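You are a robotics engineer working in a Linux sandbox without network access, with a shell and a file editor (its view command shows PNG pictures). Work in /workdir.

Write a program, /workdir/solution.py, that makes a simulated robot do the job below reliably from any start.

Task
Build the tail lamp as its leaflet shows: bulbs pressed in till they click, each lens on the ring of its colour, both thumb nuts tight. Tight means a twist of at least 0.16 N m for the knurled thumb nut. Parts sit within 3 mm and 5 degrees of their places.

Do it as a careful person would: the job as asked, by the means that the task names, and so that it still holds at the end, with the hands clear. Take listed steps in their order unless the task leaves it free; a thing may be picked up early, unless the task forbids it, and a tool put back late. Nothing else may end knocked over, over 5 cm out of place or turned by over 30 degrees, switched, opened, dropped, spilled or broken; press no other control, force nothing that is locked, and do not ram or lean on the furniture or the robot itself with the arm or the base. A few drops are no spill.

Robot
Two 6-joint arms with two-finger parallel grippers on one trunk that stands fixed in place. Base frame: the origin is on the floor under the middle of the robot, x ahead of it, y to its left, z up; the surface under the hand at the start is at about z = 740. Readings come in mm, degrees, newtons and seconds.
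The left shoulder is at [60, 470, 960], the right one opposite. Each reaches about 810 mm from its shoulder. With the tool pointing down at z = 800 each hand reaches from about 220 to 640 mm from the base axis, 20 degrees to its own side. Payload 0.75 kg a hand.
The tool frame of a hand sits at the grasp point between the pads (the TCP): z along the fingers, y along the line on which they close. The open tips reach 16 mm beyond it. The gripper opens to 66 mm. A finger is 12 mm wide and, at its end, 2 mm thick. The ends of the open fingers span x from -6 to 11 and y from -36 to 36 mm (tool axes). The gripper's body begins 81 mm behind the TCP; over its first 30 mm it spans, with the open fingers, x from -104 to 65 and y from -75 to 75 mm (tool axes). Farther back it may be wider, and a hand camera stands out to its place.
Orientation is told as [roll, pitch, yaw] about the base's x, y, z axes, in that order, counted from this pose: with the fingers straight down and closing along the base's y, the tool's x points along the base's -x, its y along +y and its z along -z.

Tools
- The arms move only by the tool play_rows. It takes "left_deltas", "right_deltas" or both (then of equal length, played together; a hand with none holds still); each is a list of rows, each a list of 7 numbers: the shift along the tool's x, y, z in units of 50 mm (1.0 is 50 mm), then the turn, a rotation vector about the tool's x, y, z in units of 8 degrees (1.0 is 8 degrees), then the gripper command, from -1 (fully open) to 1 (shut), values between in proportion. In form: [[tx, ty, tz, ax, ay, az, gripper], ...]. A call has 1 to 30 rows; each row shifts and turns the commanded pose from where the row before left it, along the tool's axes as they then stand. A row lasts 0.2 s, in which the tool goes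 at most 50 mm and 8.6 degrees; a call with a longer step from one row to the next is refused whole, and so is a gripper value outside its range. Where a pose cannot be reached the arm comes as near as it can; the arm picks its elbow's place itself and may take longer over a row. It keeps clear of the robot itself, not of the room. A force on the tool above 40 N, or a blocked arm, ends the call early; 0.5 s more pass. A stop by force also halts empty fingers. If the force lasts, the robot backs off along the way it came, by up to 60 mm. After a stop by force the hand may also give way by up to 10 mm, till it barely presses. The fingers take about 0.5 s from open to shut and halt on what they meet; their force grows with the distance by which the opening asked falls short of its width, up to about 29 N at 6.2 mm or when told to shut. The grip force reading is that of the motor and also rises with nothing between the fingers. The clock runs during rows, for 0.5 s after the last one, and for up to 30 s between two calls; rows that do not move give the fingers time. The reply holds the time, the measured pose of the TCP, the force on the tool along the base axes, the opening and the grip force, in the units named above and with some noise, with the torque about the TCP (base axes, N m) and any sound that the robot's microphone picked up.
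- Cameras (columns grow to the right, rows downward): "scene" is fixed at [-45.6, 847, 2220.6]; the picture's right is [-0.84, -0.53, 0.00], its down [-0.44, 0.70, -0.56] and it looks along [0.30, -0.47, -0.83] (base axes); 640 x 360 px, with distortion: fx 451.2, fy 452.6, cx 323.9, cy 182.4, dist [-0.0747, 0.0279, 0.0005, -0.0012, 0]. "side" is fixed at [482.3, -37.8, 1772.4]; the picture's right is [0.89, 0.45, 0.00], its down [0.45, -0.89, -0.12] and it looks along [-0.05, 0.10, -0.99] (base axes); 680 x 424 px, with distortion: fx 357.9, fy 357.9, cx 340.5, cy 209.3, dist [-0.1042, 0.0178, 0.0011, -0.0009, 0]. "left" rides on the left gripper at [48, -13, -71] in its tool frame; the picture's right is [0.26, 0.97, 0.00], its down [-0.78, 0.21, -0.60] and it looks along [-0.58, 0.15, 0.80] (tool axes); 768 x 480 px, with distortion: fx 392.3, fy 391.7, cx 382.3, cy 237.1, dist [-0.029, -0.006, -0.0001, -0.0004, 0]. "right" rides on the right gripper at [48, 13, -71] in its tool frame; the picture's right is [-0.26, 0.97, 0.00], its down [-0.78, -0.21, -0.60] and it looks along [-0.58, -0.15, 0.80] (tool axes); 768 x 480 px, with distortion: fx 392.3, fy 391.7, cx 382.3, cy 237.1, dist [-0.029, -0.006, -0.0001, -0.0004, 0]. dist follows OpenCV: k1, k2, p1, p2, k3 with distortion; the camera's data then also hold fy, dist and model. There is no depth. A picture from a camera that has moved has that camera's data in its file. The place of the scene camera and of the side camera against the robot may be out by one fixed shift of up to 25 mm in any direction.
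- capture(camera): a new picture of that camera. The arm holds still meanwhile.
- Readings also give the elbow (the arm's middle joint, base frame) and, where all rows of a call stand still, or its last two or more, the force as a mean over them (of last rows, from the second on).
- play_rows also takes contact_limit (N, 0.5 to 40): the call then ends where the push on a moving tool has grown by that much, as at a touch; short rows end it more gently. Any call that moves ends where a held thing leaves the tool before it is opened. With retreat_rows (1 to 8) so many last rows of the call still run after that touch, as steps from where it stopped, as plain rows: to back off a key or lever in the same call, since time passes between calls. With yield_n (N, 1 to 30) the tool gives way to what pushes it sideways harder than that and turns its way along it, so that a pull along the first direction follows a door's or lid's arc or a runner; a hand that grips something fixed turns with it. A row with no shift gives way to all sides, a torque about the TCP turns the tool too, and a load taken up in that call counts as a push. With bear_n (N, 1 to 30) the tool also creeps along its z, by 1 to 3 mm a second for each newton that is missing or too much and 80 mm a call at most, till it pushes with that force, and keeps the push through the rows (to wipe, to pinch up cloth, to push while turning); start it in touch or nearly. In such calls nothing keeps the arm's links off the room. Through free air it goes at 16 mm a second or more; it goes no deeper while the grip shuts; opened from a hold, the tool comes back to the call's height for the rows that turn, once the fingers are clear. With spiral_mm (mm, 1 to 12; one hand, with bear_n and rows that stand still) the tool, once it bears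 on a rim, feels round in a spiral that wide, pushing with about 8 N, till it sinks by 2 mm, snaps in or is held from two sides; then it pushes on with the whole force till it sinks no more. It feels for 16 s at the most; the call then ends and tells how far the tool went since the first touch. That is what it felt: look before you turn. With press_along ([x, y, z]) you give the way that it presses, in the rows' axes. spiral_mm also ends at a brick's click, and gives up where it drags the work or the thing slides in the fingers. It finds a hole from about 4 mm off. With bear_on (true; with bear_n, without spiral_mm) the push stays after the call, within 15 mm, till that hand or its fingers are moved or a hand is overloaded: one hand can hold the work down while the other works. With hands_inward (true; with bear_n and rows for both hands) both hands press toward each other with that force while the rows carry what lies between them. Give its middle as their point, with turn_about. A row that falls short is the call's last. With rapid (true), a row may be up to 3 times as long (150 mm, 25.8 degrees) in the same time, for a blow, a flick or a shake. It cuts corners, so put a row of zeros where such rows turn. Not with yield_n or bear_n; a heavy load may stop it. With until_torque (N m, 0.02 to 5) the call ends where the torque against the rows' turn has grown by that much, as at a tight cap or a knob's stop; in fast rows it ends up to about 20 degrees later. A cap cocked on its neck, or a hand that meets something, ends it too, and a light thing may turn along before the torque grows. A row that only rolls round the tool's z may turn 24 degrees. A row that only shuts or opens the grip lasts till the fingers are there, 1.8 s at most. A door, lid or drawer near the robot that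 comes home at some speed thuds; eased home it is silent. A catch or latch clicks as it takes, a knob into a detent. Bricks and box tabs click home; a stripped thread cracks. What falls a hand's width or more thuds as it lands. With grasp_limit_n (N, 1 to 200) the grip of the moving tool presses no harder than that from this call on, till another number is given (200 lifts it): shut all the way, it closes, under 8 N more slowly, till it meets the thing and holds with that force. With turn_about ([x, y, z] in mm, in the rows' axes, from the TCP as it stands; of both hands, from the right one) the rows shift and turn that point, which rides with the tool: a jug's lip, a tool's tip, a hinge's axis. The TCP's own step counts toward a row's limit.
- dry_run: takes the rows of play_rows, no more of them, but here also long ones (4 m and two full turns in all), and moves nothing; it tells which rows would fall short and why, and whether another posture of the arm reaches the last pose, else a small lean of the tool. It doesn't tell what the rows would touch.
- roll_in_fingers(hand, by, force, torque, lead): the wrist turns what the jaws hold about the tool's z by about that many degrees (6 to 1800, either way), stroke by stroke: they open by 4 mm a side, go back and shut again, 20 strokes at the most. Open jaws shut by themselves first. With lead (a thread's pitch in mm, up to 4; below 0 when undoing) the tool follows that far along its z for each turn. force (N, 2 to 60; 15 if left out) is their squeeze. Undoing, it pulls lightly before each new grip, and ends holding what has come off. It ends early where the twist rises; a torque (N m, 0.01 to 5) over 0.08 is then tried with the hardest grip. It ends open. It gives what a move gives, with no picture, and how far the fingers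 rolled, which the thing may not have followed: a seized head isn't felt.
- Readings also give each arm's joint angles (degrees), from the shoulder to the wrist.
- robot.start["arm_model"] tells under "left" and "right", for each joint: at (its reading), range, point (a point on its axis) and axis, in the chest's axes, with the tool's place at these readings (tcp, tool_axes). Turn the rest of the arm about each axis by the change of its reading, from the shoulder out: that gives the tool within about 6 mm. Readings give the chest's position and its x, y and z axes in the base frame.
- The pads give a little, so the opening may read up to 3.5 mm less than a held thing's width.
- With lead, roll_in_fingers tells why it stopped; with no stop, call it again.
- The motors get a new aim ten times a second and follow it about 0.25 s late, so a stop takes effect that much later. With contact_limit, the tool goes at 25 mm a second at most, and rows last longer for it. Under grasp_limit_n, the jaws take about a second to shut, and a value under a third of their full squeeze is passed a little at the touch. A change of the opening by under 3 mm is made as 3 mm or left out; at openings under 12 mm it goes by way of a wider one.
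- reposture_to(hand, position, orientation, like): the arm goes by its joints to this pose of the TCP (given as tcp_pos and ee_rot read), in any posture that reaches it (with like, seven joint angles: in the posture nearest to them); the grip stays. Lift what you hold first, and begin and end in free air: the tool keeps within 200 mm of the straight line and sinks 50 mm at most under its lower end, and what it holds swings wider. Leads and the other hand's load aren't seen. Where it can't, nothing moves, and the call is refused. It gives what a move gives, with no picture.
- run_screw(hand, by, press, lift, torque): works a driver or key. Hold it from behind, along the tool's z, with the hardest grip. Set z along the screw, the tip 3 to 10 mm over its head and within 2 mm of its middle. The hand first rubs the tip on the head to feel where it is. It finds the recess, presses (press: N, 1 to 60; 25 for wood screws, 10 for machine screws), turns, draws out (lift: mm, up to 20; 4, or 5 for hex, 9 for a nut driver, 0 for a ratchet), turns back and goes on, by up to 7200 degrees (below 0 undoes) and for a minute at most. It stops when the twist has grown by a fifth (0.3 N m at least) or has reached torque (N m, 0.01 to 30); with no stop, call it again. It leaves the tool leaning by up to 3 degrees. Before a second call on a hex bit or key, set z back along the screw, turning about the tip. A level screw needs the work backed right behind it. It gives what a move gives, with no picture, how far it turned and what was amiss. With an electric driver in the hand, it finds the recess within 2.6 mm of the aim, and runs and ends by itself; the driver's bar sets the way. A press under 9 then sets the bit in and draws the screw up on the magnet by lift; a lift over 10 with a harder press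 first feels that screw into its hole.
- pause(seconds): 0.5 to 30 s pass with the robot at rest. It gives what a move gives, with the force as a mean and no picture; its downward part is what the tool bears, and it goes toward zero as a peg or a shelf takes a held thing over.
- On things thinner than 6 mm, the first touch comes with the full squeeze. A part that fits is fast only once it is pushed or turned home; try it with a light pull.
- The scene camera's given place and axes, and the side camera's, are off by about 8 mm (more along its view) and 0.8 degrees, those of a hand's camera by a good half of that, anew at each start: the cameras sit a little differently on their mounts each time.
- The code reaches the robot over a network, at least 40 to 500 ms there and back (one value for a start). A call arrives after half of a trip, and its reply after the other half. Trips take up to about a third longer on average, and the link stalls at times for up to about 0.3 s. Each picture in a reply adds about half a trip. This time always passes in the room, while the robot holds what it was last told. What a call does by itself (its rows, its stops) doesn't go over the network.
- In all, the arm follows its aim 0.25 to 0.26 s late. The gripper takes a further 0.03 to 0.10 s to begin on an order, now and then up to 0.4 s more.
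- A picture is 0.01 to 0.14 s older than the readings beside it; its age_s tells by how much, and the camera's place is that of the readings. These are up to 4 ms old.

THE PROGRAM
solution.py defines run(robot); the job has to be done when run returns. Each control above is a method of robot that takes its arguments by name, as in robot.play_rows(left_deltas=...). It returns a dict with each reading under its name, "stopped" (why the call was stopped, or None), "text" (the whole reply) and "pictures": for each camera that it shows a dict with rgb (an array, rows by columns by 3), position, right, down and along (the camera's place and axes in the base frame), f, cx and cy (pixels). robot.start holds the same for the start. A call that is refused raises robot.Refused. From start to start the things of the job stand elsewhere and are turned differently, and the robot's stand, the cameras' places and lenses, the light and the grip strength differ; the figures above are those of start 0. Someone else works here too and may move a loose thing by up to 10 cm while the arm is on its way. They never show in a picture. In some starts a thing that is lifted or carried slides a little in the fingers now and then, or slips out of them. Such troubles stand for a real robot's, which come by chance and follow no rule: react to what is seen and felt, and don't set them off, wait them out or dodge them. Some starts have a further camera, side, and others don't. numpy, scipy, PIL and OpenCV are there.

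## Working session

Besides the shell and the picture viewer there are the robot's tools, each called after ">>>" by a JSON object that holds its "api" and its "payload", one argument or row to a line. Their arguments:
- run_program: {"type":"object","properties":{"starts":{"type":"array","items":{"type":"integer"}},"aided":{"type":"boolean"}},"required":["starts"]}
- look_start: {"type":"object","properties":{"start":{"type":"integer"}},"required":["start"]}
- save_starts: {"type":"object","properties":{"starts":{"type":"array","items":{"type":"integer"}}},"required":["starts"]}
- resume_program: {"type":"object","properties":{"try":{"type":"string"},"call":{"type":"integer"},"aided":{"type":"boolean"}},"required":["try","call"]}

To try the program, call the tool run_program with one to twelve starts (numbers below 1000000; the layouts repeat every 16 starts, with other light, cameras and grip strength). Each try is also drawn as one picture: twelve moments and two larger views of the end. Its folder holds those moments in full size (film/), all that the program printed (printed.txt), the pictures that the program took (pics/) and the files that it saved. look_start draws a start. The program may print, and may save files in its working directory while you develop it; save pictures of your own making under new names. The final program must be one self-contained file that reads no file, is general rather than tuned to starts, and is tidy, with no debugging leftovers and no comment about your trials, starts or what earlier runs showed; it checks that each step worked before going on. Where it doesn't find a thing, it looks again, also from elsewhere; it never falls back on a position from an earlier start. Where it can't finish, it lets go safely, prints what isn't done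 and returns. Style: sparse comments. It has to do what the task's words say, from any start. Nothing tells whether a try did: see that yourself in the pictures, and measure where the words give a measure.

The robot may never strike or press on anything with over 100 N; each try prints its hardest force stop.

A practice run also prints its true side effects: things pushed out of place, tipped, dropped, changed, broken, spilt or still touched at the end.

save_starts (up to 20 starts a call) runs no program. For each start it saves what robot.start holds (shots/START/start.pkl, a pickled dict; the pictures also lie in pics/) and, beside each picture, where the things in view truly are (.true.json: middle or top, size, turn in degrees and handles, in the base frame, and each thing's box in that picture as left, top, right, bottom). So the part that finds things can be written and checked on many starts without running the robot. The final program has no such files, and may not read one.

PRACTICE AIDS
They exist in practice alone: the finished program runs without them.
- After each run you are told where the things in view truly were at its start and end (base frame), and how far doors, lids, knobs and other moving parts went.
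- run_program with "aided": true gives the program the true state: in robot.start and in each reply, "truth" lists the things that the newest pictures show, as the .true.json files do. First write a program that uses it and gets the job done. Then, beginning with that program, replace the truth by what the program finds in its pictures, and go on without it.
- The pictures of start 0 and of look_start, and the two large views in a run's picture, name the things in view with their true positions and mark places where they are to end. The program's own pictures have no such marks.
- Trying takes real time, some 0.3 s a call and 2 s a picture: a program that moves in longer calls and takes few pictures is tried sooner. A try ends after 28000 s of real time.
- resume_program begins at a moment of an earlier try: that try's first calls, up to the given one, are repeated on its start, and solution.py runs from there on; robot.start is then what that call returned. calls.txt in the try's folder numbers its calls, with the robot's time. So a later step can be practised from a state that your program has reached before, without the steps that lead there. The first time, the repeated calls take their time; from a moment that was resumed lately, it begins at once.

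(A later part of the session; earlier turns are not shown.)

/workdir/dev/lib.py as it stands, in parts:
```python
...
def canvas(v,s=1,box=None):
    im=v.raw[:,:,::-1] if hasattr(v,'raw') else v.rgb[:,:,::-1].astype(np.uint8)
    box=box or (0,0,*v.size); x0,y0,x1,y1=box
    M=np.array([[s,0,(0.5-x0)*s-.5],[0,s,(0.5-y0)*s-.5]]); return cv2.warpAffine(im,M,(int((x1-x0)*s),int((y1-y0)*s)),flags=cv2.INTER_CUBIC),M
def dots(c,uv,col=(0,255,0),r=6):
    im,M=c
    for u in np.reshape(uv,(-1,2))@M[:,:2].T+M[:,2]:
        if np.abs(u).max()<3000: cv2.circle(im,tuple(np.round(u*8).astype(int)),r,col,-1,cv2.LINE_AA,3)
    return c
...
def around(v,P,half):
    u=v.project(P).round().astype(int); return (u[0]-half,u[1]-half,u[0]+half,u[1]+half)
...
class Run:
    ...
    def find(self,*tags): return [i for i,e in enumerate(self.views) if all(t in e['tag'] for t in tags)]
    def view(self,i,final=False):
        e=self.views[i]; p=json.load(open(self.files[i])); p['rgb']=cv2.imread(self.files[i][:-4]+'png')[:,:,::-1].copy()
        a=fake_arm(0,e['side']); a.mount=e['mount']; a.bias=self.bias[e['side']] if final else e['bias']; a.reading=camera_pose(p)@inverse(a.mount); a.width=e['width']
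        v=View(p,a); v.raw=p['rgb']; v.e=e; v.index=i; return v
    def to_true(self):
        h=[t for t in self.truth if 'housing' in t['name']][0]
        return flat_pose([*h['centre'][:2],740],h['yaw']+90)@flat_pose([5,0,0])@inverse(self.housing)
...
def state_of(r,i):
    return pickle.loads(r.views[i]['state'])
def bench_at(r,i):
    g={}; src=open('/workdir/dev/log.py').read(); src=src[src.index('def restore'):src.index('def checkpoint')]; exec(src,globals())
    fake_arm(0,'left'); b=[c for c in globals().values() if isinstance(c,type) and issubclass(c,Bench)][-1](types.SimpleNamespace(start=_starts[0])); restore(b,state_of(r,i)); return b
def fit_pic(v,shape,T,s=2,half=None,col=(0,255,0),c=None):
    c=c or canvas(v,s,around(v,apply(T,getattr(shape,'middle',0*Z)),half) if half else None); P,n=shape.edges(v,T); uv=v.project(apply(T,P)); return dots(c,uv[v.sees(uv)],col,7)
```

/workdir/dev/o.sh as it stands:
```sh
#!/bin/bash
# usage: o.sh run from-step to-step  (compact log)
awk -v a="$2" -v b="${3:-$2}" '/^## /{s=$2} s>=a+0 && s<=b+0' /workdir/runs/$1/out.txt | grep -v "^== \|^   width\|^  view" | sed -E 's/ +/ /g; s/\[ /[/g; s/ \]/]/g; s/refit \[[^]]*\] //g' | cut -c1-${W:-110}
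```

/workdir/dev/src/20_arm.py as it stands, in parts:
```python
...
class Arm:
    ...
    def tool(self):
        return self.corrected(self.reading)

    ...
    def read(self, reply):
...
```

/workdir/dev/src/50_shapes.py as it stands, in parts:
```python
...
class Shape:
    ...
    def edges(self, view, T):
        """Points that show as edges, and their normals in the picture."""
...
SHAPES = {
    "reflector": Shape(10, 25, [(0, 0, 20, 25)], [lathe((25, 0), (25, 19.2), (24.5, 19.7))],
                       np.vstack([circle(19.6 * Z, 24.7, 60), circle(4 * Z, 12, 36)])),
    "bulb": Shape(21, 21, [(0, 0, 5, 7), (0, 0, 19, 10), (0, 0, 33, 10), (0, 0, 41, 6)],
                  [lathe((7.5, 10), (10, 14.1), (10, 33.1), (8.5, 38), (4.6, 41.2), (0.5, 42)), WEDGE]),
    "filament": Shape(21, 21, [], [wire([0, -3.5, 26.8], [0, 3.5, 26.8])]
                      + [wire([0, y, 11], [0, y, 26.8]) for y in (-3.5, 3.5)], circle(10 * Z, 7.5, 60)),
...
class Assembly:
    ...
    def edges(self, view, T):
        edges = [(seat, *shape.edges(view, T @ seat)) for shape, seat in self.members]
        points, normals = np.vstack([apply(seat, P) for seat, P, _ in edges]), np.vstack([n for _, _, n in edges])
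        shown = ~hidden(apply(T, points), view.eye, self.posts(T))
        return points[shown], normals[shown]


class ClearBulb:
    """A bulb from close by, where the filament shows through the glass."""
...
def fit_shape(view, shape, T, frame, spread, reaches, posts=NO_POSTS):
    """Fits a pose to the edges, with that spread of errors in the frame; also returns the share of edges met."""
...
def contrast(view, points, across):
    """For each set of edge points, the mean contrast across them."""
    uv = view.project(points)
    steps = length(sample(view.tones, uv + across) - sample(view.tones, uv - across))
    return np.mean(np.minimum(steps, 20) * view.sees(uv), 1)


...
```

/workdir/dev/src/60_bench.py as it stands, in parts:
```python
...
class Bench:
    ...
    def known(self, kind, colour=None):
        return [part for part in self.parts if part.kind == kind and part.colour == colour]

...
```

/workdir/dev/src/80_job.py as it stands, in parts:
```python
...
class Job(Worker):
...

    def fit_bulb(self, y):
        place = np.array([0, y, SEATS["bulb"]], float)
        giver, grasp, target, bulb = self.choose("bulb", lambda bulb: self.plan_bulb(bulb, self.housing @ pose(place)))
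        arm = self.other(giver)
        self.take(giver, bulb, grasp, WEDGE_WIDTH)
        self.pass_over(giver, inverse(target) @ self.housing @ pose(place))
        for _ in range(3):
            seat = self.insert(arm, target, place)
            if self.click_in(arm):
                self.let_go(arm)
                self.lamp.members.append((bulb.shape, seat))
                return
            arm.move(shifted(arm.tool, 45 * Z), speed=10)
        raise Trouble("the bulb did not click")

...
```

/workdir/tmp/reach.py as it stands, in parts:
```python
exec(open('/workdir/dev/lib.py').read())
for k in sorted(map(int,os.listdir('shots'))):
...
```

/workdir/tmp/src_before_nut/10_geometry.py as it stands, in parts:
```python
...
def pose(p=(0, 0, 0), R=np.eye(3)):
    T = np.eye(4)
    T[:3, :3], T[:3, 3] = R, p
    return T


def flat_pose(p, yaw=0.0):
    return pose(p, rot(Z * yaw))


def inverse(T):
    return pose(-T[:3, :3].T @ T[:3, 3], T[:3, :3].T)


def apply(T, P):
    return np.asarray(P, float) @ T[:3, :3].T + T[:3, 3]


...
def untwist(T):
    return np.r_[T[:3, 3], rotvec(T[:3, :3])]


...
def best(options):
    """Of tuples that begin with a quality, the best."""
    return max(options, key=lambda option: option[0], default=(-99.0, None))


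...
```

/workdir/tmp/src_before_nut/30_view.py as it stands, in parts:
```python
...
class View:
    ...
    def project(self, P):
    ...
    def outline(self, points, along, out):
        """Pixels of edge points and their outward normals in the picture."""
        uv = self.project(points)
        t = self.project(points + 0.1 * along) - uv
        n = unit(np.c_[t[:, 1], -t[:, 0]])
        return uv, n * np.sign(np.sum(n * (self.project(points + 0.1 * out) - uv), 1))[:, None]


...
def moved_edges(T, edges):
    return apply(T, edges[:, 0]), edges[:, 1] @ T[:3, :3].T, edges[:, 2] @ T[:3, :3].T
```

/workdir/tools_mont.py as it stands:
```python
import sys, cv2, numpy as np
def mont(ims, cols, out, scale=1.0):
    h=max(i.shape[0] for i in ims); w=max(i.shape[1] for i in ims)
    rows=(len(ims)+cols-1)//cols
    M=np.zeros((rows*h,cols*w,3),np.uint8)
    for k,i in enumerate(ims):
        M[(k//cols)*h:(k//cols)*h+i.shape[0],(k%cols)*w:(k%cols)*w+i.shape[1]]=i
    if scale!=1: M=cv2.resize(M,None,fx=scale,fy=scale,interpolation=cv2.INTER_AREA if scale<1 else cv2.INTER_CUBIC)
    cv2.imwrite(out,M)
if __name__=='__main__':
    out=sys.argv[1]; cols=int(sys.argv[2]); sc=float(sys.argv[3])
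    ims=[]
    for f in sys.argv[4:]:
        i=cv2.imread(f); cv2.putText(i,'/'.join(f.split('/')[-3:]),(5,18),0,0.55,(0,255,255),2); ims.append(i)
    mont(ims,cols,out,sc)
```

View /workdir/tmp/a.png

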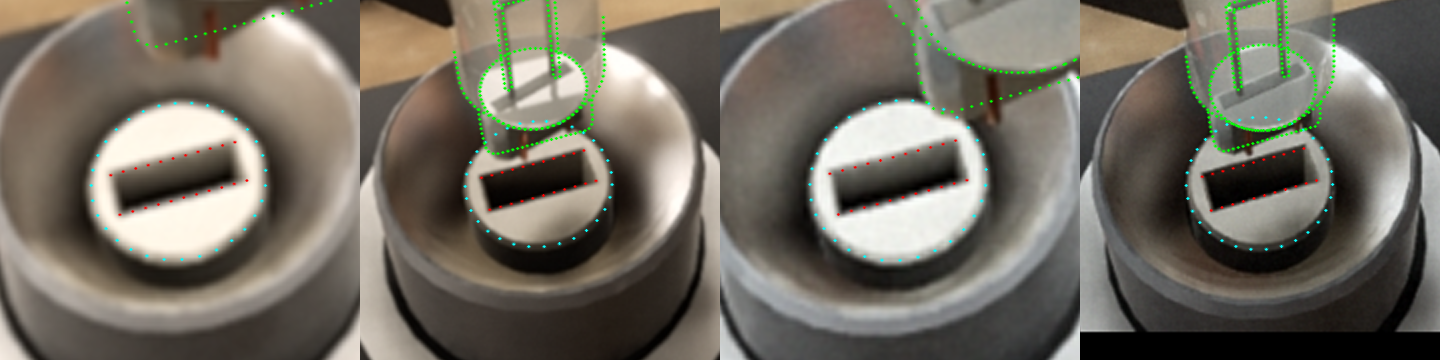

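```bash
cd /workdir && cat > tmp/bulbs.py <<'E'
exec(open('/workdir/dev/lib.py').read())
data=[]
for d in sorted(glob.glob('/workdir/runs/029*')):
    r=Run(d)
    for step in (4,5,6):
        idx=[i for i in r.find('insert','fit_bulb') if state_of(r,i)['extra']['done']==step]
        if len(idx)<2: continue
        i=idx[1]; v=r.view(i); S=state_of(r,i+1); held=S['arms'][v.e['side']]['held']; data.append((r.start,step,len(idx)-1,v,held,state_of(r,idx[0])['arms'][v.e['side']]['held'],r.view(idx[0])))
E
cat > tmp/t.py <<'E'
exec(open('/workdir/tmp/bulbs.py').read())
ims=[]
for start,step,n,v,held,h0,v0 in data:
    out=[]
    for w in (v0,v):
        T=w.tool@held; fr=T@pose(21*Z)
        s,F=best(fit_shape(w,ClearBulb,T@flat_pose([0,0,0],a),fr,[1,1,1,2,2,6],(0.8,0.5,0.4))[::-1] for a in (0,-8,8,-16,16))
        out.append((round(s,2),round(untwist(inverse(T)@F)[5],1)))
    print(start,step,n,*out)
    if n>2 or (start,step) in ((48,4),(57,5)):
        c=canvas(v,2.5,around(v,apply(F,12*Z),62)); c0=c[0].copy(); fit_pic(v,ClearBulb,F,c=c); ims.append(np.vstack([c0[::-1,::-1,:][:,50:260],c[0][::-1,::-1][:,50:260]]))
mont(ims,7,'tmp/a.png',1)
E
python tmp/t.py | sed 's/np.float64//g' | paste - - 
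```

```text
48 4 1 ((0.97), (1.4)) ((0.94), (-8.2))	48 5 1 ((0.96), (4.2)) ((0.95), (0.2))
48 6 1 ((0.93), (0.0)) ((0.95), (3.0))	49 4 1 ((0.96), (-2.6)) ((0.9), (-2.2))
49 5 1 ((0.95), (4.2)) ((0.94), (10.6))	49 6 6 ((0.97), (7.2)) ((0.97), (-2.5))
50 4 1 ((0.96), (1.1)) ((0.92), (-0.1))	50 5 4 ((0.92), (0.7)) ((0.94), (-4.6))
50 6 7 ((0.97), (18.9)) ((0.96), (17.7))	52 4 1 ((0.96), (-2.8)) ((0.96), (-0.5))
52 5 4 ((0.94), (-1.2)) ((0.97), (0.8))	52 6 1 ((0.98), (1.7)) ((0.96), (-3.5))
53 4 1 ((0.96), (1.9)) ((0.97), (1.2))	53 5 1 ((0.94), (0.5)) ((0.98), (0.4))
53 6 2 ((0.95), (3.7)) ((0.95), (0.9))	56 4 1 ((0.95), (-2.8)) ((0.97), (-2.3))
56 5 1 ((0.97), (1.7)) ((0.94), (2.1))	56 6 1 ((0.93), (5.6)) ((0.95), (-4.8))
57 4 1 ((0.96), (-3.1)) ((0.95), (3.6))	57 5 1 ((0.98), (-3.0)) ((0.95), (1.7))
57 6 1 ((0.97), (-0.5)) ((0.97), (0.1))	59 4 1 ((0.96), (0.6)) ((0.96), (4.9))
59 5 2 ((0.92), (-4.9)) ((0.94), (-2.3))	60 4 1 ((0.96), (1.7)) ((0.96), (1.6))
60 5 1 ((0.97), (5.5)) ((0.94), (-2.5))	60 6 7 ((0.98), (9.0)) ((0.93), (10.4))
61 4 1 ((0.96), (-1.4)) ((0.99), (0.3))	61 5 2 ((0.91), (-0.1)) ((0.89), (-4.1))
61 6 3 ((0.94), (1.9)) ((0.93), (-2.3))	62 4 1 ((0.96), (-2.8)) ((0.89), (-3.8))
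62 5 1 ((0.95), (-2.3)) ((0.92), (1.9))	62 6 1 ((0.97), (-1.0)) ((0.94), (3.5))
63 4 1 ((0.98), (-0.1)) ((0.94), (0.6))	63 5 1 ((0.96), (0.0)) ((0.96), (3.1))
63 6 1 ((0.96), (0.1)) ((0.96), (-0.5))	
```

View /workdir/tmp/a.png

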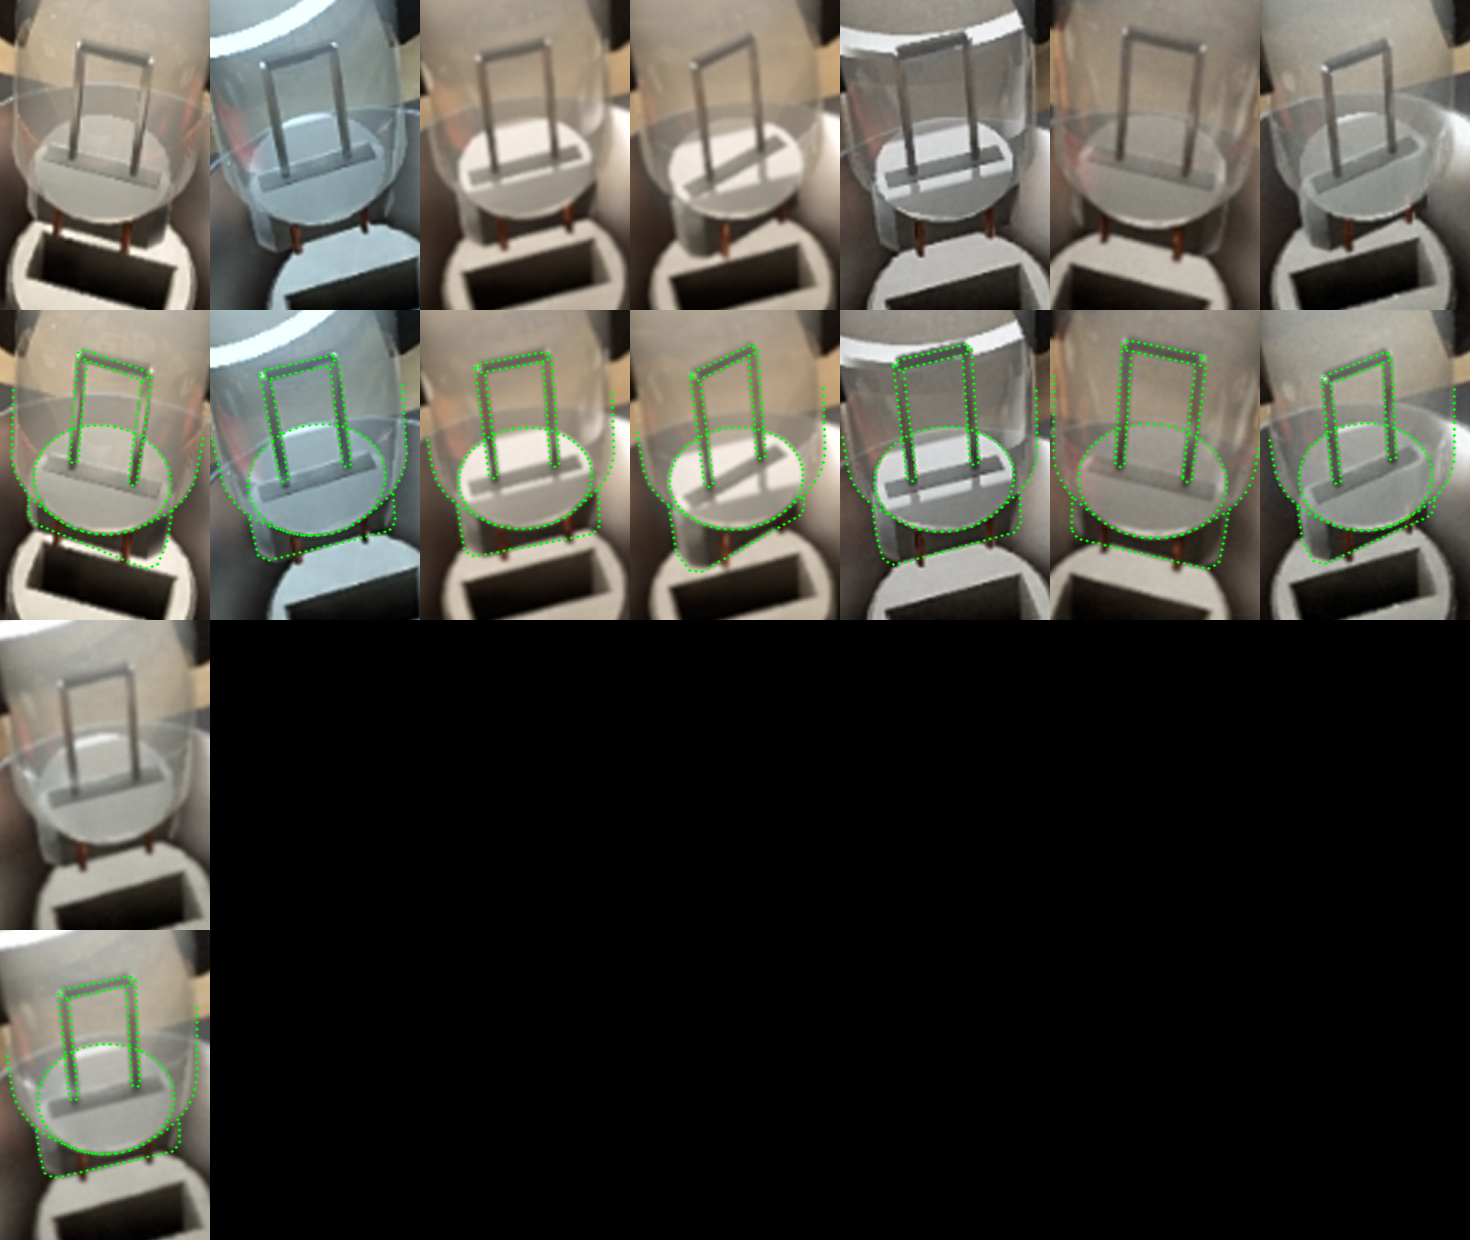

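```bash
cd /workdir && for a in "49 6" "52 5" "50 5" "61 6" "56 1" "63 2" "61 9"; do set -- $a; echo "--- $a"; W=90 dev/o.sh 029_start$1 $2 $2 | grep "entry\|down\|lean" | sed -E 's/\[([^ ]+ [^ ]+ [^ ]+) [^]]*\]/[\1]/' | awk '/entry/{printf "\n"} {printf "%s", $0}' | sed 's/entry/E/; s/down/D/g' | cut -c1-170; echo; done
```

```text
--- 49 6
 D [0.71 -0.01 1.55] [-0.4 0.2 0.9] D [0.51 -0.28 0.25] [-1.9 -4.5 3.]
 E [-0.43 0.2 -0.37] [-2.9 -2. -0.3] D [0.39 1.05 9.26] [1. 0.4 2.] D [0.85 0.95 8.57] [-2.5 -1.7 5.3]
 E [0.21 -0.2 0.25] [3.2 4.3 -0.1] D [0.45 1.48 11.46] [-1.6 -2. 0.7]
 E [-0.37 -0.05 -0.34] [1.3 -0.6 -0.3] D [0.47 0.95 10.84] [-0.4 -0.6 3.6] D [1.48 1.57 10.85] [0.2 -0.3 5.]
 E [0.4 -0.11 0.67] [-0.6 0.3 -0.4] D [0.24 1.06 8.92] [-4.2 -4.6 2.2] D [0.83 1.85 8.43] [-4.2 -4.5 5.2]
 E [-0.07 0.22 -0.34] [-0.8 -1.7 -0.1] D [1.44 -0.1 9.15] [-1.1 -2.1 1.5] D [2.26 0.45 8.96] [-0.9 -1.7 3.8]
 E [-0.47 -0.17 -0.99] [-0.2 -0.6 0.1] D [-0.4 1.12 9.96] [-3.3 -3.5 2.] D [-1.17 -0.6 4.84] [-0.8 -2. 1.6] D [0.29 1.34 2.05] [-1.1 -1.2 3.] D [1.34 1.91 1.97] [-2.3 -2.

--- 52 5

 E [0.27 0.23 -1.06] [-0.2 -0.4 -0.2] D [0.84 1.75 13.57] [2.1 2.6 -0.6]
 E [-0.01 -0.2 -1.09] [0.4 -0.6 -0.1] D [1. 1.85 10.4] [0.5 0.9 2.5] D [1.22 0.98 9.6] [-1.3 -2.2 4.2]
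 E [-0.24 -0.4 0.65] [2.5 3.6 -0.5] D [0.55 0.14 9.86] [-1.1 -2.5 2.1] D [0.81 0.96 8.56] [-4.2 -4.6 4.9]
 E [0.09 0.16 -1.48] [-0.2 0.9 0.3] D [-1.13 0.11 9.28] [-0.3 0.1 1.8] D [-1.07 0.66 4.68] [-4.5 -5.6 0.8] D [-0.97 0.69 2.18] [-4.4 -3.5 3.2] D [0.31 1.92 1.9] [-3.2 -1.

--- 50 5

 E [0.47 0.25 -0.08] [-1.8 -2.2 -0.3] D [0.72 1.68 10.34] [-2.1 -3.5 1.8] D [0.62 1.12 9.25] [-2.9 -5. 5.1]
 E [0.15 -0.23 -0.4] [1.5 1.7 -0.2] D [1.88 2.33 14.36] [-2.8 -3.5 -0.1]
 E [-0.1 0.24 -1.08] [2. 2. -0.1] D [-0.73 0.29 11.6] [-2.9 -4.4 1.] D [0.13 0.12 9.8] [-3.2 -6.3 1.4]
 E [1.22 -0.45 1.47] [0. 0. 0.3] D [-1.19 0.85 8.93] [-2. -4.3 1.6] D [-0.48 1.11 6.73] [-3.1 -4.4 0.2] D [-0.86 1.14 4.35] [-3.1 -4.3 1.] D [-0.08 1.15 2.13] [0.3 0.9 3.

--- 61 6

 E [0.04 0.16 -1.55] [-1.1 -3.9 -0.7] D [0.2 1.42 10.3] [1. 1.5 2.5] D [0.29 1.31 9.2] [-1.1 0.4 3.7]
 E [0.09 -0.24 0.11] [-3.4 -5.6 0.3] D [1.13 3.2 10.88] [0.4 0.9 1.5] D [1.59 3.35 10.76] [1.3 3.6 10.4]
 E [0.28 0.12 -0.11] [2. 4.1 -0.7] D [0.41 0.18 8.91] [-0.1 -0.1 3.9] D [-0.24 -0.78 3.15] [-1.8 -3.4 0.5] D [1.14 0.89 2.09] [-0.7 -1. 3.1]

--- 56 1
 left lean 0 yaw -45
 E [-0.5 -0.29 -0.44] [-0.3 0.1 -3.2] D [1.65 -0.99 13.27] [0.6 -0.4 0.] D [1.21 -0.79 11.4] [1.7 -1.6 1.3] D [1.12 -0.36 10.05] [-5.5 5.2 1.1]
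 E [-0.13 -0.21 -0.55] [-0.5 0.1 -1.5] D [0.99 -2.19 15.34] [-3. 3. 0.9]
 E [0.3 0.17 -0.92] [-0.2 1.1 -1.4] D [1.67 0.29 12.91] [-6.1 6.8 0.7] D [1.16 -0.98 10.52] [-4.6 6.9 -0.2] D [1.19 -1.43 10.39] [-2.2 2.4 2.7]
 E [-0.14 0.33 1.25] [4.5 -5.4 -0.6] D [0.32 0.15 8.74] [0.7 -0.8 1.6] D [-0.08 0.92 4.72] [-5.1 5.9 1.2] D [1.71 -1.18 4.43] [1.4 -0.1 2.2]

--- 63 2
 left lean 10 yaw -57
 E [0.33 0.31 -0.54] [2.3 -2.9 -1.] D [-0.52 0.42 11.74] [-0.7 0.6 1.4] D [1.28 -1.4 10.61] [-1.5 2.8 0.6]
 E [0.1 -0.41 0.86] [0.4 -0.6 -0.9] D [1.89 -3.11 13.84] [-3. 5.6 3.6]
 E [1.08 -0.39 1.51] [-1.2 2.5 -2.4] D [1.33 -2.21 13.57] [-5.9 7. 2.9]
 E [0.02 -0.51 -0.44] [-2.8 3.1 -0.4] D [1.22 -2.41 13.93] [-3.2 5.5 4.9]
 E [-0.17 0.3 0.47] [0. -0.1 -0.5] D [-0.09 0.08 7.35] [-0.4 2.5 1.3] D [0.34 -0.83 2.45] [-3.2 5.1 1.7] D [0.43 -1.28 1.75] [-1.4 2.4 6.6]

--- 61 9
 right lean 20 yaw 51
 E [-0.21 -0.54 -1.01] [-1.6 -2.8 -0.4] D [0.94 2.03 21.75] [-1. -0.1 3.2] D [1.52 2.59 20.42] [-0.2 0.7 4.4]
 E [-0.25 -0.4 -0.45] [1.3 1.2 -0.5] D [-0.24 1.5 20.82] [-2.2 -2.4 2.5] D [0.28 2.02 20.8] [-0.8 -1.9 4.1]
 E [0.37 -0.38 -0.31] [-0.3 -1. 0.1] D [1.73 1.71 22.06] [-1.4 -2.7 4.9]
 E [0.43 -0.41 -0.62] [-1. -1.6 -1.] D [1.01 -0.28 20.37] [1.4 0.9 1.3] D [0.31 0.31 17.55] [0. 1.1 1.2] D [0.35 0.26 14.59] [-2.4 -3.9 1.4] D [-0.52 -0.71 9.28] [-2.2 -2
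```

```bash
cd /workdir && cat > tmp/t.py <<'E'
exec(open('/workdir/dev/lib.py').read())
for name,step,n in (('029_start52',5,22),('029_start63',2,22)):
    r=Run(name); idx=[i for i in r.find('insert') if state_of(r,i)['extra']['done']==step]; c0=r.views[idx[1]]['call']; print(name)
    for j in r.joints:
        if c0-1<=j[0]<c0+n: k=[1,2,4]; print(j[0],j[2][:6].ljust(6),j[3][:6].ljust(6),j[4],'dq',(j[6]-j[10])[k],'slack',(j[5]-j[6])[k],'trim',j[11][:,1],j[11][:,2],'Fz',j[7][2])
E
python tmp/t.py | sed -E 's/ +/ /g; s/\[ /[/g'
```

```text
029_start52
238 move insert 5 dq [3.03 3.51 -6.61] slack [0.01 -0.14 0.1 ] trim [-0.22 -0.3 ] [-0.02 -0.36] Fz 1.2
240 move insert 3 dq [1.1 -0.52 0.09] slack [-0.36 -0.2 -0.01] trim [-0.07 -0.05] [-0.13 -0.55] Fz 0.1
241 move insert 2 dq [0.44 -0.06 0.13] slack [-0.61 0.4 -0.67] trim [-0.11 -0.12] [-0.06 -0.51] Fz 1.1
242 settle insert 2 dq [0.03 -0.68 0.4 ] slack [-1.28 0.2 -0.46] trim [-0.2 -0.27] [0.03 -0.35] Fz -1.0
243 settle insert 2 dq [-0.06 0.12 -0.33] slack [-1.2 0.45 -0.27] trim [-0.2 -0.27] [0.22 -0.24] Fz -0.3
244 settle insert 2 dq [0.06 -0.09 0.47] slack [-1.32 0.73 -0.54] trim [-0.2 -0.27] [0.24 -0.2 ] Fz -0.2
245 move lower 3 dq [-0.06 0.3 -0.9 ] slack [-1.26 1.36 -1.13] trim [-0.2 -0.27] [0.34 -0.03] Fz -0.6
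246 move insert 2 dq [-1. 0.66 0.77] slack [-2. 0.25 -0.23] trim [-0.2 -0.27] [0.34 -0.03] Fz 0.0
248 move insert 3 dq [0.69 -0.41 -0.08] slack [-0.51 0.1 -0.84] trim [-0.17 -0.26] [0.25 -0.19] Fz 0.7
249 move insert 2 dq [0.07 0.01 -0.71] slack [-0.37 0.58 -0.67] trim [-0.2 -0.29] [0.27 -0.17] Fz 1.0
250 settle insert 2 dq [-0.08 0.23 -0.21] slack [-1.14 0.51 -0.28] trim [-0.16 -0.24] [0.32 -0.1 ] Fz 0.4
251 settle insert 2 dq [0. 0. 0.] slack [-1.22 0.7 -0.47] trim [-0.16 -0.24] [0.32 -0.09] Fz 0.6
252 settle insert 2 dq [0. 0. 0.] slack [-1.22 0.8 -0.47] trim [-0.16 -0.24] [0.38 0.01] Fz -1.0
253 settle insert 2 dq [0. 0.04 0.02] slack [-1.22 0.86 -0.48] trim [-0.16 -0.24] [0.44 0.1 ] Fz -0.4
254 settle insert 2 dq [0. 0.02 0.04] slack [-1.22 0.51 -0.51] trim [-0.16 -0.24] [0.49 0.18] Fz -0.6
255 settle insert 2 dq [0.03 0.02 -0.01] slack [-1.25 0.51 -0.16] trim [-0.16 -0.24] [0.49 0.18] Fz 0.3
256 settle insert 2 dq [0. 0.01 0.07] slack [-1.22 0.53 -0.48] trim [-0.16 -0.24] [0.49 0.18] Fz 0.4
257 settle insert 2 dq [-0.03 0.01 -0.02] slack [-1.19 0.53 -0.2 ] trim [-0.16 -0.24] [0.49 0.18] Fz -0.1
258 move lower 3 dq [0.35 0.1 -0.91] slack [-0.26 0.4 -0.03] trim [-0.16 -0.24] [0.49 0.18] Fz 2.5
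259 move lower 3 dq [0.04 0.09 -0.02] slack [0.02 0.29 -0.05] trim [-0.16 -0.24] [0.49 0.18] Fz 4.2
260 move insert 2 dq [-0.45 -0.1 1.68] slack [-2.44 -0.29 0.08] trim [-0.16 -0.24] [0.49 0.18] Fz 0.5
029_start63
113 move insert 5 dq [3.31 2.75 -5.87] slack [-0.85 1.28 -1.02] trim [-0.23 -0.29] [0.27 0.16] Fz 1.3
115 move insert 4 dq [-0.36 2.25 -2.68] slack [-2.61 1.21 -0.77] trim [-0.33 -0.46] [0.43 0.42] Fz -2.3
116 move insert 2 dq [-0.02 0.23 -0.43] slack [-2.51 1.15 -0.67] trim [-0.52 -0.58] [0.49 0.52] Fz -2.4
117 settle insert 2 dq [-0.06 0.47 -0.1 ] slack [-1.58 0.25 -0.06] trim [-0.57 -0.61] [0.5 0.54] Fz -1.6
118 settle insert 2 dq [0.04 -0.24 0.2 ] slack [-1.67 0.18 -0.61] trim [-0.57 -0.61] [0.47 0.51] Fz -1.8
119 settle insert 2 dq [0. 0. 0.] slack [-1.64 -0.01 -0.41] trim [-0.57 -0.61] [0.43 0.48] Fz -1.2
120 settle insert 2 dq [-0.01 -0.45 0.05] slack [-1.63 0.32 -0.46] trim [-0.57 -0.61] [0.31 0.41] Fz -1.5
121 settle insert 2 dq [-0.04 0.1 0.15] slack [-1.6 0.55 -0.02] trim [-0.57 -0.61] [0.41 0.48] Fz -1.0
122 move lower 3 dq [0.04 0.69 -0.84] slack [-0.48 0.64 -0.48] trim [-0.57 -0.61] [0.41 0.48] Fz 1.4
123 move lower 3 dq [0.4 -0.5 -0.31] slack [-0.53 0.35 -0.59] trim [-0.57 -0.61] [0.41 0.48] Fz 0.6
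124 move insert 2 dq [-1.37 -0.2 1.78] slack [-2.25 0.16 0.01] trim [-0.57 -0.61] [0.41 0.48] Fz -2.2
126 move insert 3 dq [0.92 -0.93 0.27] slack [-0.48 0.17 -0.36] trim [-0.46 -0.54] [0.39 0.46] Fz 0.9
127 move insert 3 dq [0.51 -0.37 -0.25] slack [-0.58 0.61 -0.94] trim [-0.38 -0.4 ] [0.38 0.45] Fz 1.3
128 settle insert 2 dq [0.03 0.04 0.03] slack [-1.47 1.45 -1.11] trim [-0.37 -0.38] [0.38 0.45] Fz -0.1
129 settle insert 2 dq [-0.07 0.44 -0.18] slack [-1.37 1.13 -1.01] trim [-0.37 -0.38] [0.5 0.65] Fz -0.4
130 settle insert 2 dq [0.06 0.08 -0.65] slack [-1.49 0.64 -0.52] trim [-0.37 -0.38] [0.46 0.59] Fz -1.1
131 settle insert 2 dq [0.03 -0.01 0.77] slack [-1.46 0.73 -0.62] trim [-0.37 -0.38] [0.46 0.59] Fz -1.6
132 settle insert 2 dq [-0.09 0.19 -0.6 ] slack [-1.34 0.53 -0.8 ] trim [-0.37 -0.38] [0.46 0.59] Fz -0.9
133 move lower 3 dq [0.28 -0.36 -0.82] slack [-0.28 0.42 -0.39] trim [-0.37 -0.38] [0.46 0.59] Fz 3.6
134 move insert 2 dq [-0.55 -0.41 2.16] slack [-2.61 0.48 -0.47] trim [-0.37 -0.38] [0.46 0.59] Fz -2.2
```

```bash
cd /workdir && cat > tmp/t.py <<'E'
exec(open('/workdir/tmp/bulbs.py').read())
def bar(w,l=6.5): return np.array([[[s*w,y,10],s*Y,s*X] for s in (-1,1) for y in np.arange(-l,l+.01,0.5)])
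base=SHAPES['filament'].lines.copy()
def spin(view,T,span=40):
    P,n=ClearBulb.edges(view,T); 
    turns=[T@flat_pose([0,0,0],a) for a in range(-span,span+1,2)]
    sc=[]
    for G in turns:
        P,n=ClearBulb.edges(view,G); sc.append(contrast(view,apply(G,P)[None],n)[0])
    return turns[int(np.argmax(sc))]
for w in (1.0,1.2,1.4):
    SHAPES['filament'].lines=np.vstack([base,bar(w)]); res=[];sh=[]
    for start,step,n,v,held,h0,v0 in data:
        out=[]
        for u in (v0,v):
            T=u.tool@held; G=spin(u,T); F,s=fit_shape(u,ClearBulb,G,G@pose(21*Z),[.5,.5,.5,1,1,4],(0.5,0.4)); out.append(untwist(inverse(T)@F)[5]); 
            e=bar(w); uv,nn=u.outline(*moved_edges(F,e)); sh.append(contrast(u,apply(F,e[:,0])[None],nn)[0])
        res.append(out)
    res=np.array(res); print(w,np.mean(sh),np.std(res[:,0]-res[:,1]),np.abs(res[:,0]-res[:,1]).max())
    if w==1.2: print([(d[0],d[1],d[2],round(a),round(b)) for d,(a,b) in zip(data,res)])
E
time python tmp/t.py
```

```text
1.0 11.715404 1.1373815442881015 3.6063175020772897
1.2 13.484431 0.49610430177456366 1.3414249360080055
[(48, 4, 1, 1, 0), (48, 5, 1, 0, 0), (48, 6, 1, 0, 0), (49, 4, 1, 0, -1), (49, 5, 1, 2, 2), (49, 6, 6, 3, 2), (50, 4, 1, 0, 0), (50, 5, 4, -1, 0), (50, 6, 7, 20, 19), (52, 4, 1, -1, 0), (52, 5, 4, 0, 0), (52, 6, 1, 0, 0), (53, 4, 1, 0, 0), (53, 5, 1, 0, 0), (53, 6, 2, 2, 0), (56, 4, 1, -1, -1), (56, 5, 1, 0, 0), (56, 6, 1, 0, -1), (57, 4, 1, -1, -1), (57, 5, 1, 0, 0), (57, 6, 1, 0, 0), (59, 4, 1, 1, 0), (59, 5, 2, -3, -4), (60, 4, 1, 1, 0), (60, 5, 1, 0, -1), (60, 6, 7, 11, 11), (61, 4, 1, 1, 0), (61, 5, 2, 0, -1), (61, 6, 3, -1, -1), (62, 4, 1, 0, 0), (62, 5, 1, 0, 0), (62, 6, 1, 1, 0), (63, 4, 1, 0, 0), (63, 5, 1, 0, 0), (63, 6, 1, 0, -1)]
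1.4 11.902703 0.8364514011972135 3.3947189326361196
real	0m13.971s
user	0m13.683s
sys	0m0.380s
```

```bash
cd /workdir && cat dev/src/55_parts.py; awk '/^## /{s=$2} s==4||s==6' runs/029_start59/out.txt | grep -v "^== \|sweep\|down\|refit" | sed -E 's/ +/ /g; s/\[ /[/g' | cut -c1-100 | grep -v "insert\|press\|pass_over" | head -70
```

```text
LYING = pose([-21, 0, 10], np.stack([Y, Z, X], 1))


class Part:
    """A loose part. A bulb's frame has its origin at the wedge's tip and y along the wedge's width."""

    def __init__(self, kind, T, score=0.0, colour=None):
        self.kind, self.shape, self.pose, self.colour = kind, SHAPES[kind], T, colour
        self.score = self.edges = score

    @property
    def spot(self):
        return np.r_[apply(self.pose, self.shape.middle)[:2], TABLE if self.kind == "bulb" else self.pose[2, 3]]

    @property
    def posts(self):
        return self.shape.posts(self.pose)

    def __str__(self):
        return f"{self.colour} {self.kind}" if self.colour else self.kind


def table_grid(frame, step):
    """The part of the bench top on which loose things can lie."""
    gx, gy = np.meshgrid(np.arange(-250, 180, step), np.arange(-460, 440, step), indexing="ij")
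    return apply(frame, np.stack([gx, gy, 0 * gx], -1))


def hues(view, frame):
    """Per pixel: how much redder and greener than the bench's wood it is, and how much brighter."""
    logs = np.log(view.rgb + 8) @ np.float32([[1, -0.5, 0], [0, 1, 1], [-1, -0.5, 0]])
    grid = table_grid(frame, 6).reshape(-1, 3)
    x, y, _ = apply(inverse(frame), grid).T
    uv = view.project(grid)
    wood = view.sees(uv) & (x > -205) & (x < 135) & (np.abs(y) < 335) & (np.hypot(x, np.maximum(np.abs(y) - 113, 0)) > 55)
    values = sample(logs, uv[wood][None])[0] if wood.sum() > 30 else logs[view.clear > 0]
    values = values[(values[:, 0] > 0.2) & (values[:, 0] < 1.3)]
    return logs - np.median(values, 0).astype(np.float32) if len(values) else logs


def foreign(hue):
    """0 for wood, in light or shade, and 1 for anything else."""
    warm, green = hue[..., 0], hue[..., 1]
    return np.clip(np.maximum.reduce([-warm / 0.2 - 0.35, warm / 0.4 - 0.6, np.abs(green) / 0.06 - 0.7]), 0, 1)


def judge(view, hue, kind, T):
    """Fits a part to the picture near a pose on the table, and scores it by its edges and its colour."""
    part = Part(kind, T)
    spread = [8, 8, 0.01, 0.01, 0.01, 15 if kind == "bulb" else 0.01]
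    part.pose, part.edges = fit_shape(view, part.shape, T, pose(part.spot), spread, (3, 2, 1.2, 0.8))
    shown = view.sees(view.project(apply(part.pose, part.shape.corners))).mean()
    mask = part.shape.mask(view, part.pose)
    near, far = (cv2.dilate(mask, np.ones((n, n), np.uint8)) for n in (5, 5 + int(8 * view.scale(part.spot))))
    inner = hue[cv2.erode(mask, np.ones((3, 3), np.uint8)) & view.clear > 0]
    around = hue[(far > near) & (view.clear > 0)]
    if min(len(inner), len(around)) < 30 or shown < 0.6:
        return part
    warm, green, light = np.median(inner, 0)
    shade = np.percentile(inner[:, 2], 20)
    if kind == "reflector":
        likely = warm < 0.12 and shade < -0.2
    elif kind == "bulb":
        likely = -0.7 < warm < -0.12 and light > -0.08
    elif kind == "lens":
        likely = warm > 0.7 or (warm < -0.12 and shade > -0.5)
        part.colour = "white" if warm < 0 else "red" if green < -0.3 else "orange"
    else:
        hole, face = (np.median(sample(hue, view.project(apply(part.pose, lathe((r, 14.5))))[None])[0], 0) for r in (1.3, 7))
        likely = hole[2] < face[2] - 0.3 and (face[1] > 0.04 or face[2] > 0.15)
    filled = min(foreign(inner).mean() / (0.35 if kind in ("reflector", "nut") else 0.8), 1)
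    part.score = likely * part.edges * filled * (1 - 0.7 * foreign(around).mean()) * min(1, shown + 0.25)
    part.evidence = np.array([part.edges, filled, foreign(around).mean(), shown, warm, green, light, likely])  #D
    return part


def find_parts(view, hue, frame, taken):
    """The loose parts that a view shows on the table, away from the posts in taken."""
    grid = table_grid(frame, 2)
    uv = view.project(grid + 10 * Z)
    seen = view.sees(uv).astype(np.float32)
    detail = cv2.morphologyEx(hue[..., 2], cv2.MORPH_GRADIENT, np.ones((3, 3), np.uint8))
    marks = sample(foreign(hue), uv) * seen
    busy = np.maximum(marks, sample(np.clip(detail / 0.12 - 0.7, 0, 1), uv) * seen)
    steep = length(grid - view.eye) < 1.75 * (view.eye[2] - TABLE)
    radii = 2 * np.hypot(*np.mgrid[-25:26, -25:26])

    def share(r0, r1):
        band = ((radii >= r0) & (radii <= r1)).astype(np.float32)
        return cv2.filter2D(busy, -1, band) / np.maximum(cv2.filter2D(seen, -1, band), 0.6 * band.sum())
    parts = []
    for kinds, blob in ((("nut", "bulb"), share(0, 11) - share(22, 28)), (("reflector", "lens"), share(12, 26) - share(38, 46))):
        for i, j in np.argwhere((blob == cv2.dilate(blob, np.ones((15, 15), np.uint8))) & (blob > 0.3) & steep):
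            if gap(grid[i, j], taken) < 6:
                continue
            close = length(grid - grid[i, j]) < 26
            offsets, weights = (grid - grid[i, j])[close, :2], (marks + 0.3 * busy)[close] ** 2 + 1e-4
            yaw = heading(np.linalg.eigh(np.cov(offsets.T, aweights=weights))[1][:, 1])
            for kind in kinds:
                shape, middle = SHAPES[kind], grid[i, j] + 10 * Z
                if kind == "lens":
                    middle += (view.eye - middle) * 14 / (view.eye - middle)[2]
                place = [*middle[:2], TABLE]
                for T in [flat_pose(place, yaw + turn) @ LYING for turn in (0, 180)] if kind == "bulb" else [pose(place)]:
                    parts.append(judge(view, hue, kind, shifted(T, slide(view, shape, T, 8 + shape.radius / 2.5))))
    return distinct([part for part in parts if part.score > 0.55 and gap(part.spot, taken) > 6])


def gap(points, posts):
    """Level distance from points to the nearest post."""
    return np.min(length(points[..., None, :2] - posts[:, :2]) - posts[:, 3], -1, initial=1000)


def distinct(parts):
    """Of parts that would overlap, the best."""
    kept = []
    for part in sorted(parts, key=lambda part: -part.score):
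        if all(length(part.spot - other.spot) > 0.7 * (part.shape.radius + other.shape.radius) for other in kept):
            kept.append(part)
    return kept


def search_outline(view, frame, lines, allowed):
    """The level pose at which an outline best parts wood from other things; allowed picks places by x and y."""
    grid = table_grid(frame, 2)
    uv = view.project(grid + 16 * Z)
    x, y, _ = np.moveaxis(apply(inverse(frame), grid), -1, 0)
    marks = np.float32((sample(foreign(hues(view, frame)), uv) - 0.3) * view.sees(uv))
    options = []
    for yaw in range(-30, 31, 3):
        points, _, out = moved_edges(flat_pose([0, 0, 0], yaw), lines)
        template = np.zeros((171, 171), np.float32)
        for side in (-1, 1):
            cells = np.round((points + 3 * side * out) / 2).astype(int) + 85
            np.add.at(template, (cells[:, 0], cells[:, 1]), -side)
        fit = cv2.filter2D(marks, -1, template, borderType=cv2.BORDER_CONSTANT) * allowed(x, y)
        options.append((fit.max(), flat_pose(grid.reshape(-1, 3)[fit.argmax()], heading(frame[:3, 0]) + yaw)))
    return best(options)[1]


def find_bezel(view, frame):
    """The best match for the bezel that lies apart from the housing, with its share of edges as its score."""
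    T = search_outline(view, frame, SHAPES["bezel"].lines, lambda x, y: np.abs(x) > 60)
    options = []
    for y, z in itertools.product(SOCKETS, (8, 0)):
        guess = T @ pose([0, y, z])
        found, share = fit_shape(view, SHAPES["bezel"], guess, guess, [6, 6, 0.1, 0.01, 0.01, 3], (4, 3, 2, 1.2, 0.8))
        shown = view.sees(view.project(apply(found, SHAPES["bezel"].corners))).mean()
        options.append(Part("bezel", found, share * min(1, shown + 0.3) - 0.05 * (z == 0)))
    return max(options, key=lambda part: part.score)

## 4 left bulb
 plans [(5.0, 0.93), (-28.5, 0.93), (-28.6, 0.75)]
 view 55 c158 r take fit_bulb
 spot bulb None 0.0 0.97 [0.29 0.1 0. ]
 view 56 c160 r take fit_bulb
 spot bulb None 0.0 0.04 [3.4 -9.41 0. ]
!! trouble: the bulb is not where it was
 view 57 c167 l find_lamp attempt
 plans [(-28.5, 0.93), (-28.6, 0.75)]
 relay 5.518051779208753 ['left', array([370.13, 245.7 , 758. ]), array([291.14, -16.62, 758. ])]
 view 58 c169 l take choose
 spot bulb None 0.95 0.95 [0.47 -0.31 0. ]
 view 59 c171 l take choose
 spot bulb None 0.92 0.92 [-0.36 0.28 0. ]
 grasp error [-0.3 -0.44 0.59 -0.05 0.17 0.08] [1.7 -0.3 1.6]
 width 18.6 [0.17 0.28 2.93]
 view 61 c185 r take fit_bulb
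 spot bulb None 0.84 0.93 [-1.03 0.18 0. ]
 view 62 c187 r take fit_bulb
 spot bulb None 0.81 0.89 [0.19 0.05 0. ]
 grasp error [-0.14 0.03 1.14 -0.21 -0.09 0.19] [1.1 1.4 -1.4]
 width 4.3 [1.38 2.14 -0.29]
 meeting 29.94356301404773 54.63654848590862 [330. 0. 960.] [0.43 0.75 0.5 ]
 width 18.6 [-2.83 3.57 -0.1 ]
 entry [0.44 -0.02 0.77 0.04 -0.11 -0.35] [1.3 -0.5 0.2]
 [226] heard: ['heard: snap']
## 6 right bulb
!! trouble: no bulb was found
 view 133 c406 l find_lamp attempt
 plans [(2.9, 0.67)]
 view 137 c414 r take fit_bulb
 spot bulb None 0.0 0.83 [0.15 0.52 0. ]
 view 138 c416 r take fit_bulb
 spot bulb None 0.62 0.76 [-0.02 0.19 0. ]
 grasp error [0. -0.29 -0.57 -0.01 0.32 0.04] [-2.2 -3.1 1.8]
 width 15.4 [-2.03 -3.01 1.31]
!! trouble: the bulb was not gripped
 view 139 c426 l find_lamp attempt
 plans [(2.9, 0.67)]
 view 140 c429 r take fit_bulb
 spot bulb None 0.0 0.87 [-1.41 -0.2 0. ]
 view 141 c431 r take fit_bulb
 spot bulb None 0.62 0.75 [-0.05 0.51 0. ]
 grasp error [-0.67 -0.84 -0.91 -0.42 0.13 0.26] [-0.97 -0.84 -0.42]
 width 15.4 [-0.93 -0.5 0.4 ]
!! trouble: the bulb was not gripped
 view 142 c449 l find_lamp attempt
 plans [(1.9, 0.67)]
 view 143 c452 r take fit_bulb
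 spot bulb None 0.0 0.57 [-0.22 1.05 0. ]
 view 144 c454 r take fit_bulb
 spot bulb None 0.42 0.55 [0.01 0.36 0. ]
 grasp error [0.85 0.51 -0.31 0.07 -0.38 0.44] [-0.7 -1.6 -0.2]
 width 0.0 [-0.06 0.05 -0.41]
!! trouble: the bulb was not gripped
 view 145 c470 l find_lamp attempt
 plans [(-0.4, 0.67)]
 relay -6.335008323877627 ['left', array([248.79, -18.69, 763.64]), array([298.39, -2.71, 763.64])]
 view 146 c473 r take fit_bulb
 spot bulb None 0.0 0.21 [-1.47 1.45 0. ]
!! trouble: the bulb is not where it was
GAVE UP right bulb the bulb is not where it was
```

```bash
cd /workdir && cat > tmp/t.py <<'E'
exec(open('/workdir/dev/lib.py').read())
r=Run('029_start59'); ims=[]
b=bench_at(r,138); P=b.known('bulb')[0]; print(P.spot, apply(r.to_true(),P.spot) if r.truth else '', b.frame[:3,3])
for i in (55,56,57,137,138,146):
    v=r.view(i); c=canvas(v); dots(c,v.project(P.spot+10*Z),(0,0,255),20); ims.append(c[0][::-1,::-1].copy())
mont(ims,3,'tmp/a.png',0.62)
E
python tmp/t.py
```

```text
[246.62 -28.98 740.  ]  [414.19  52.18 740.  ]
```

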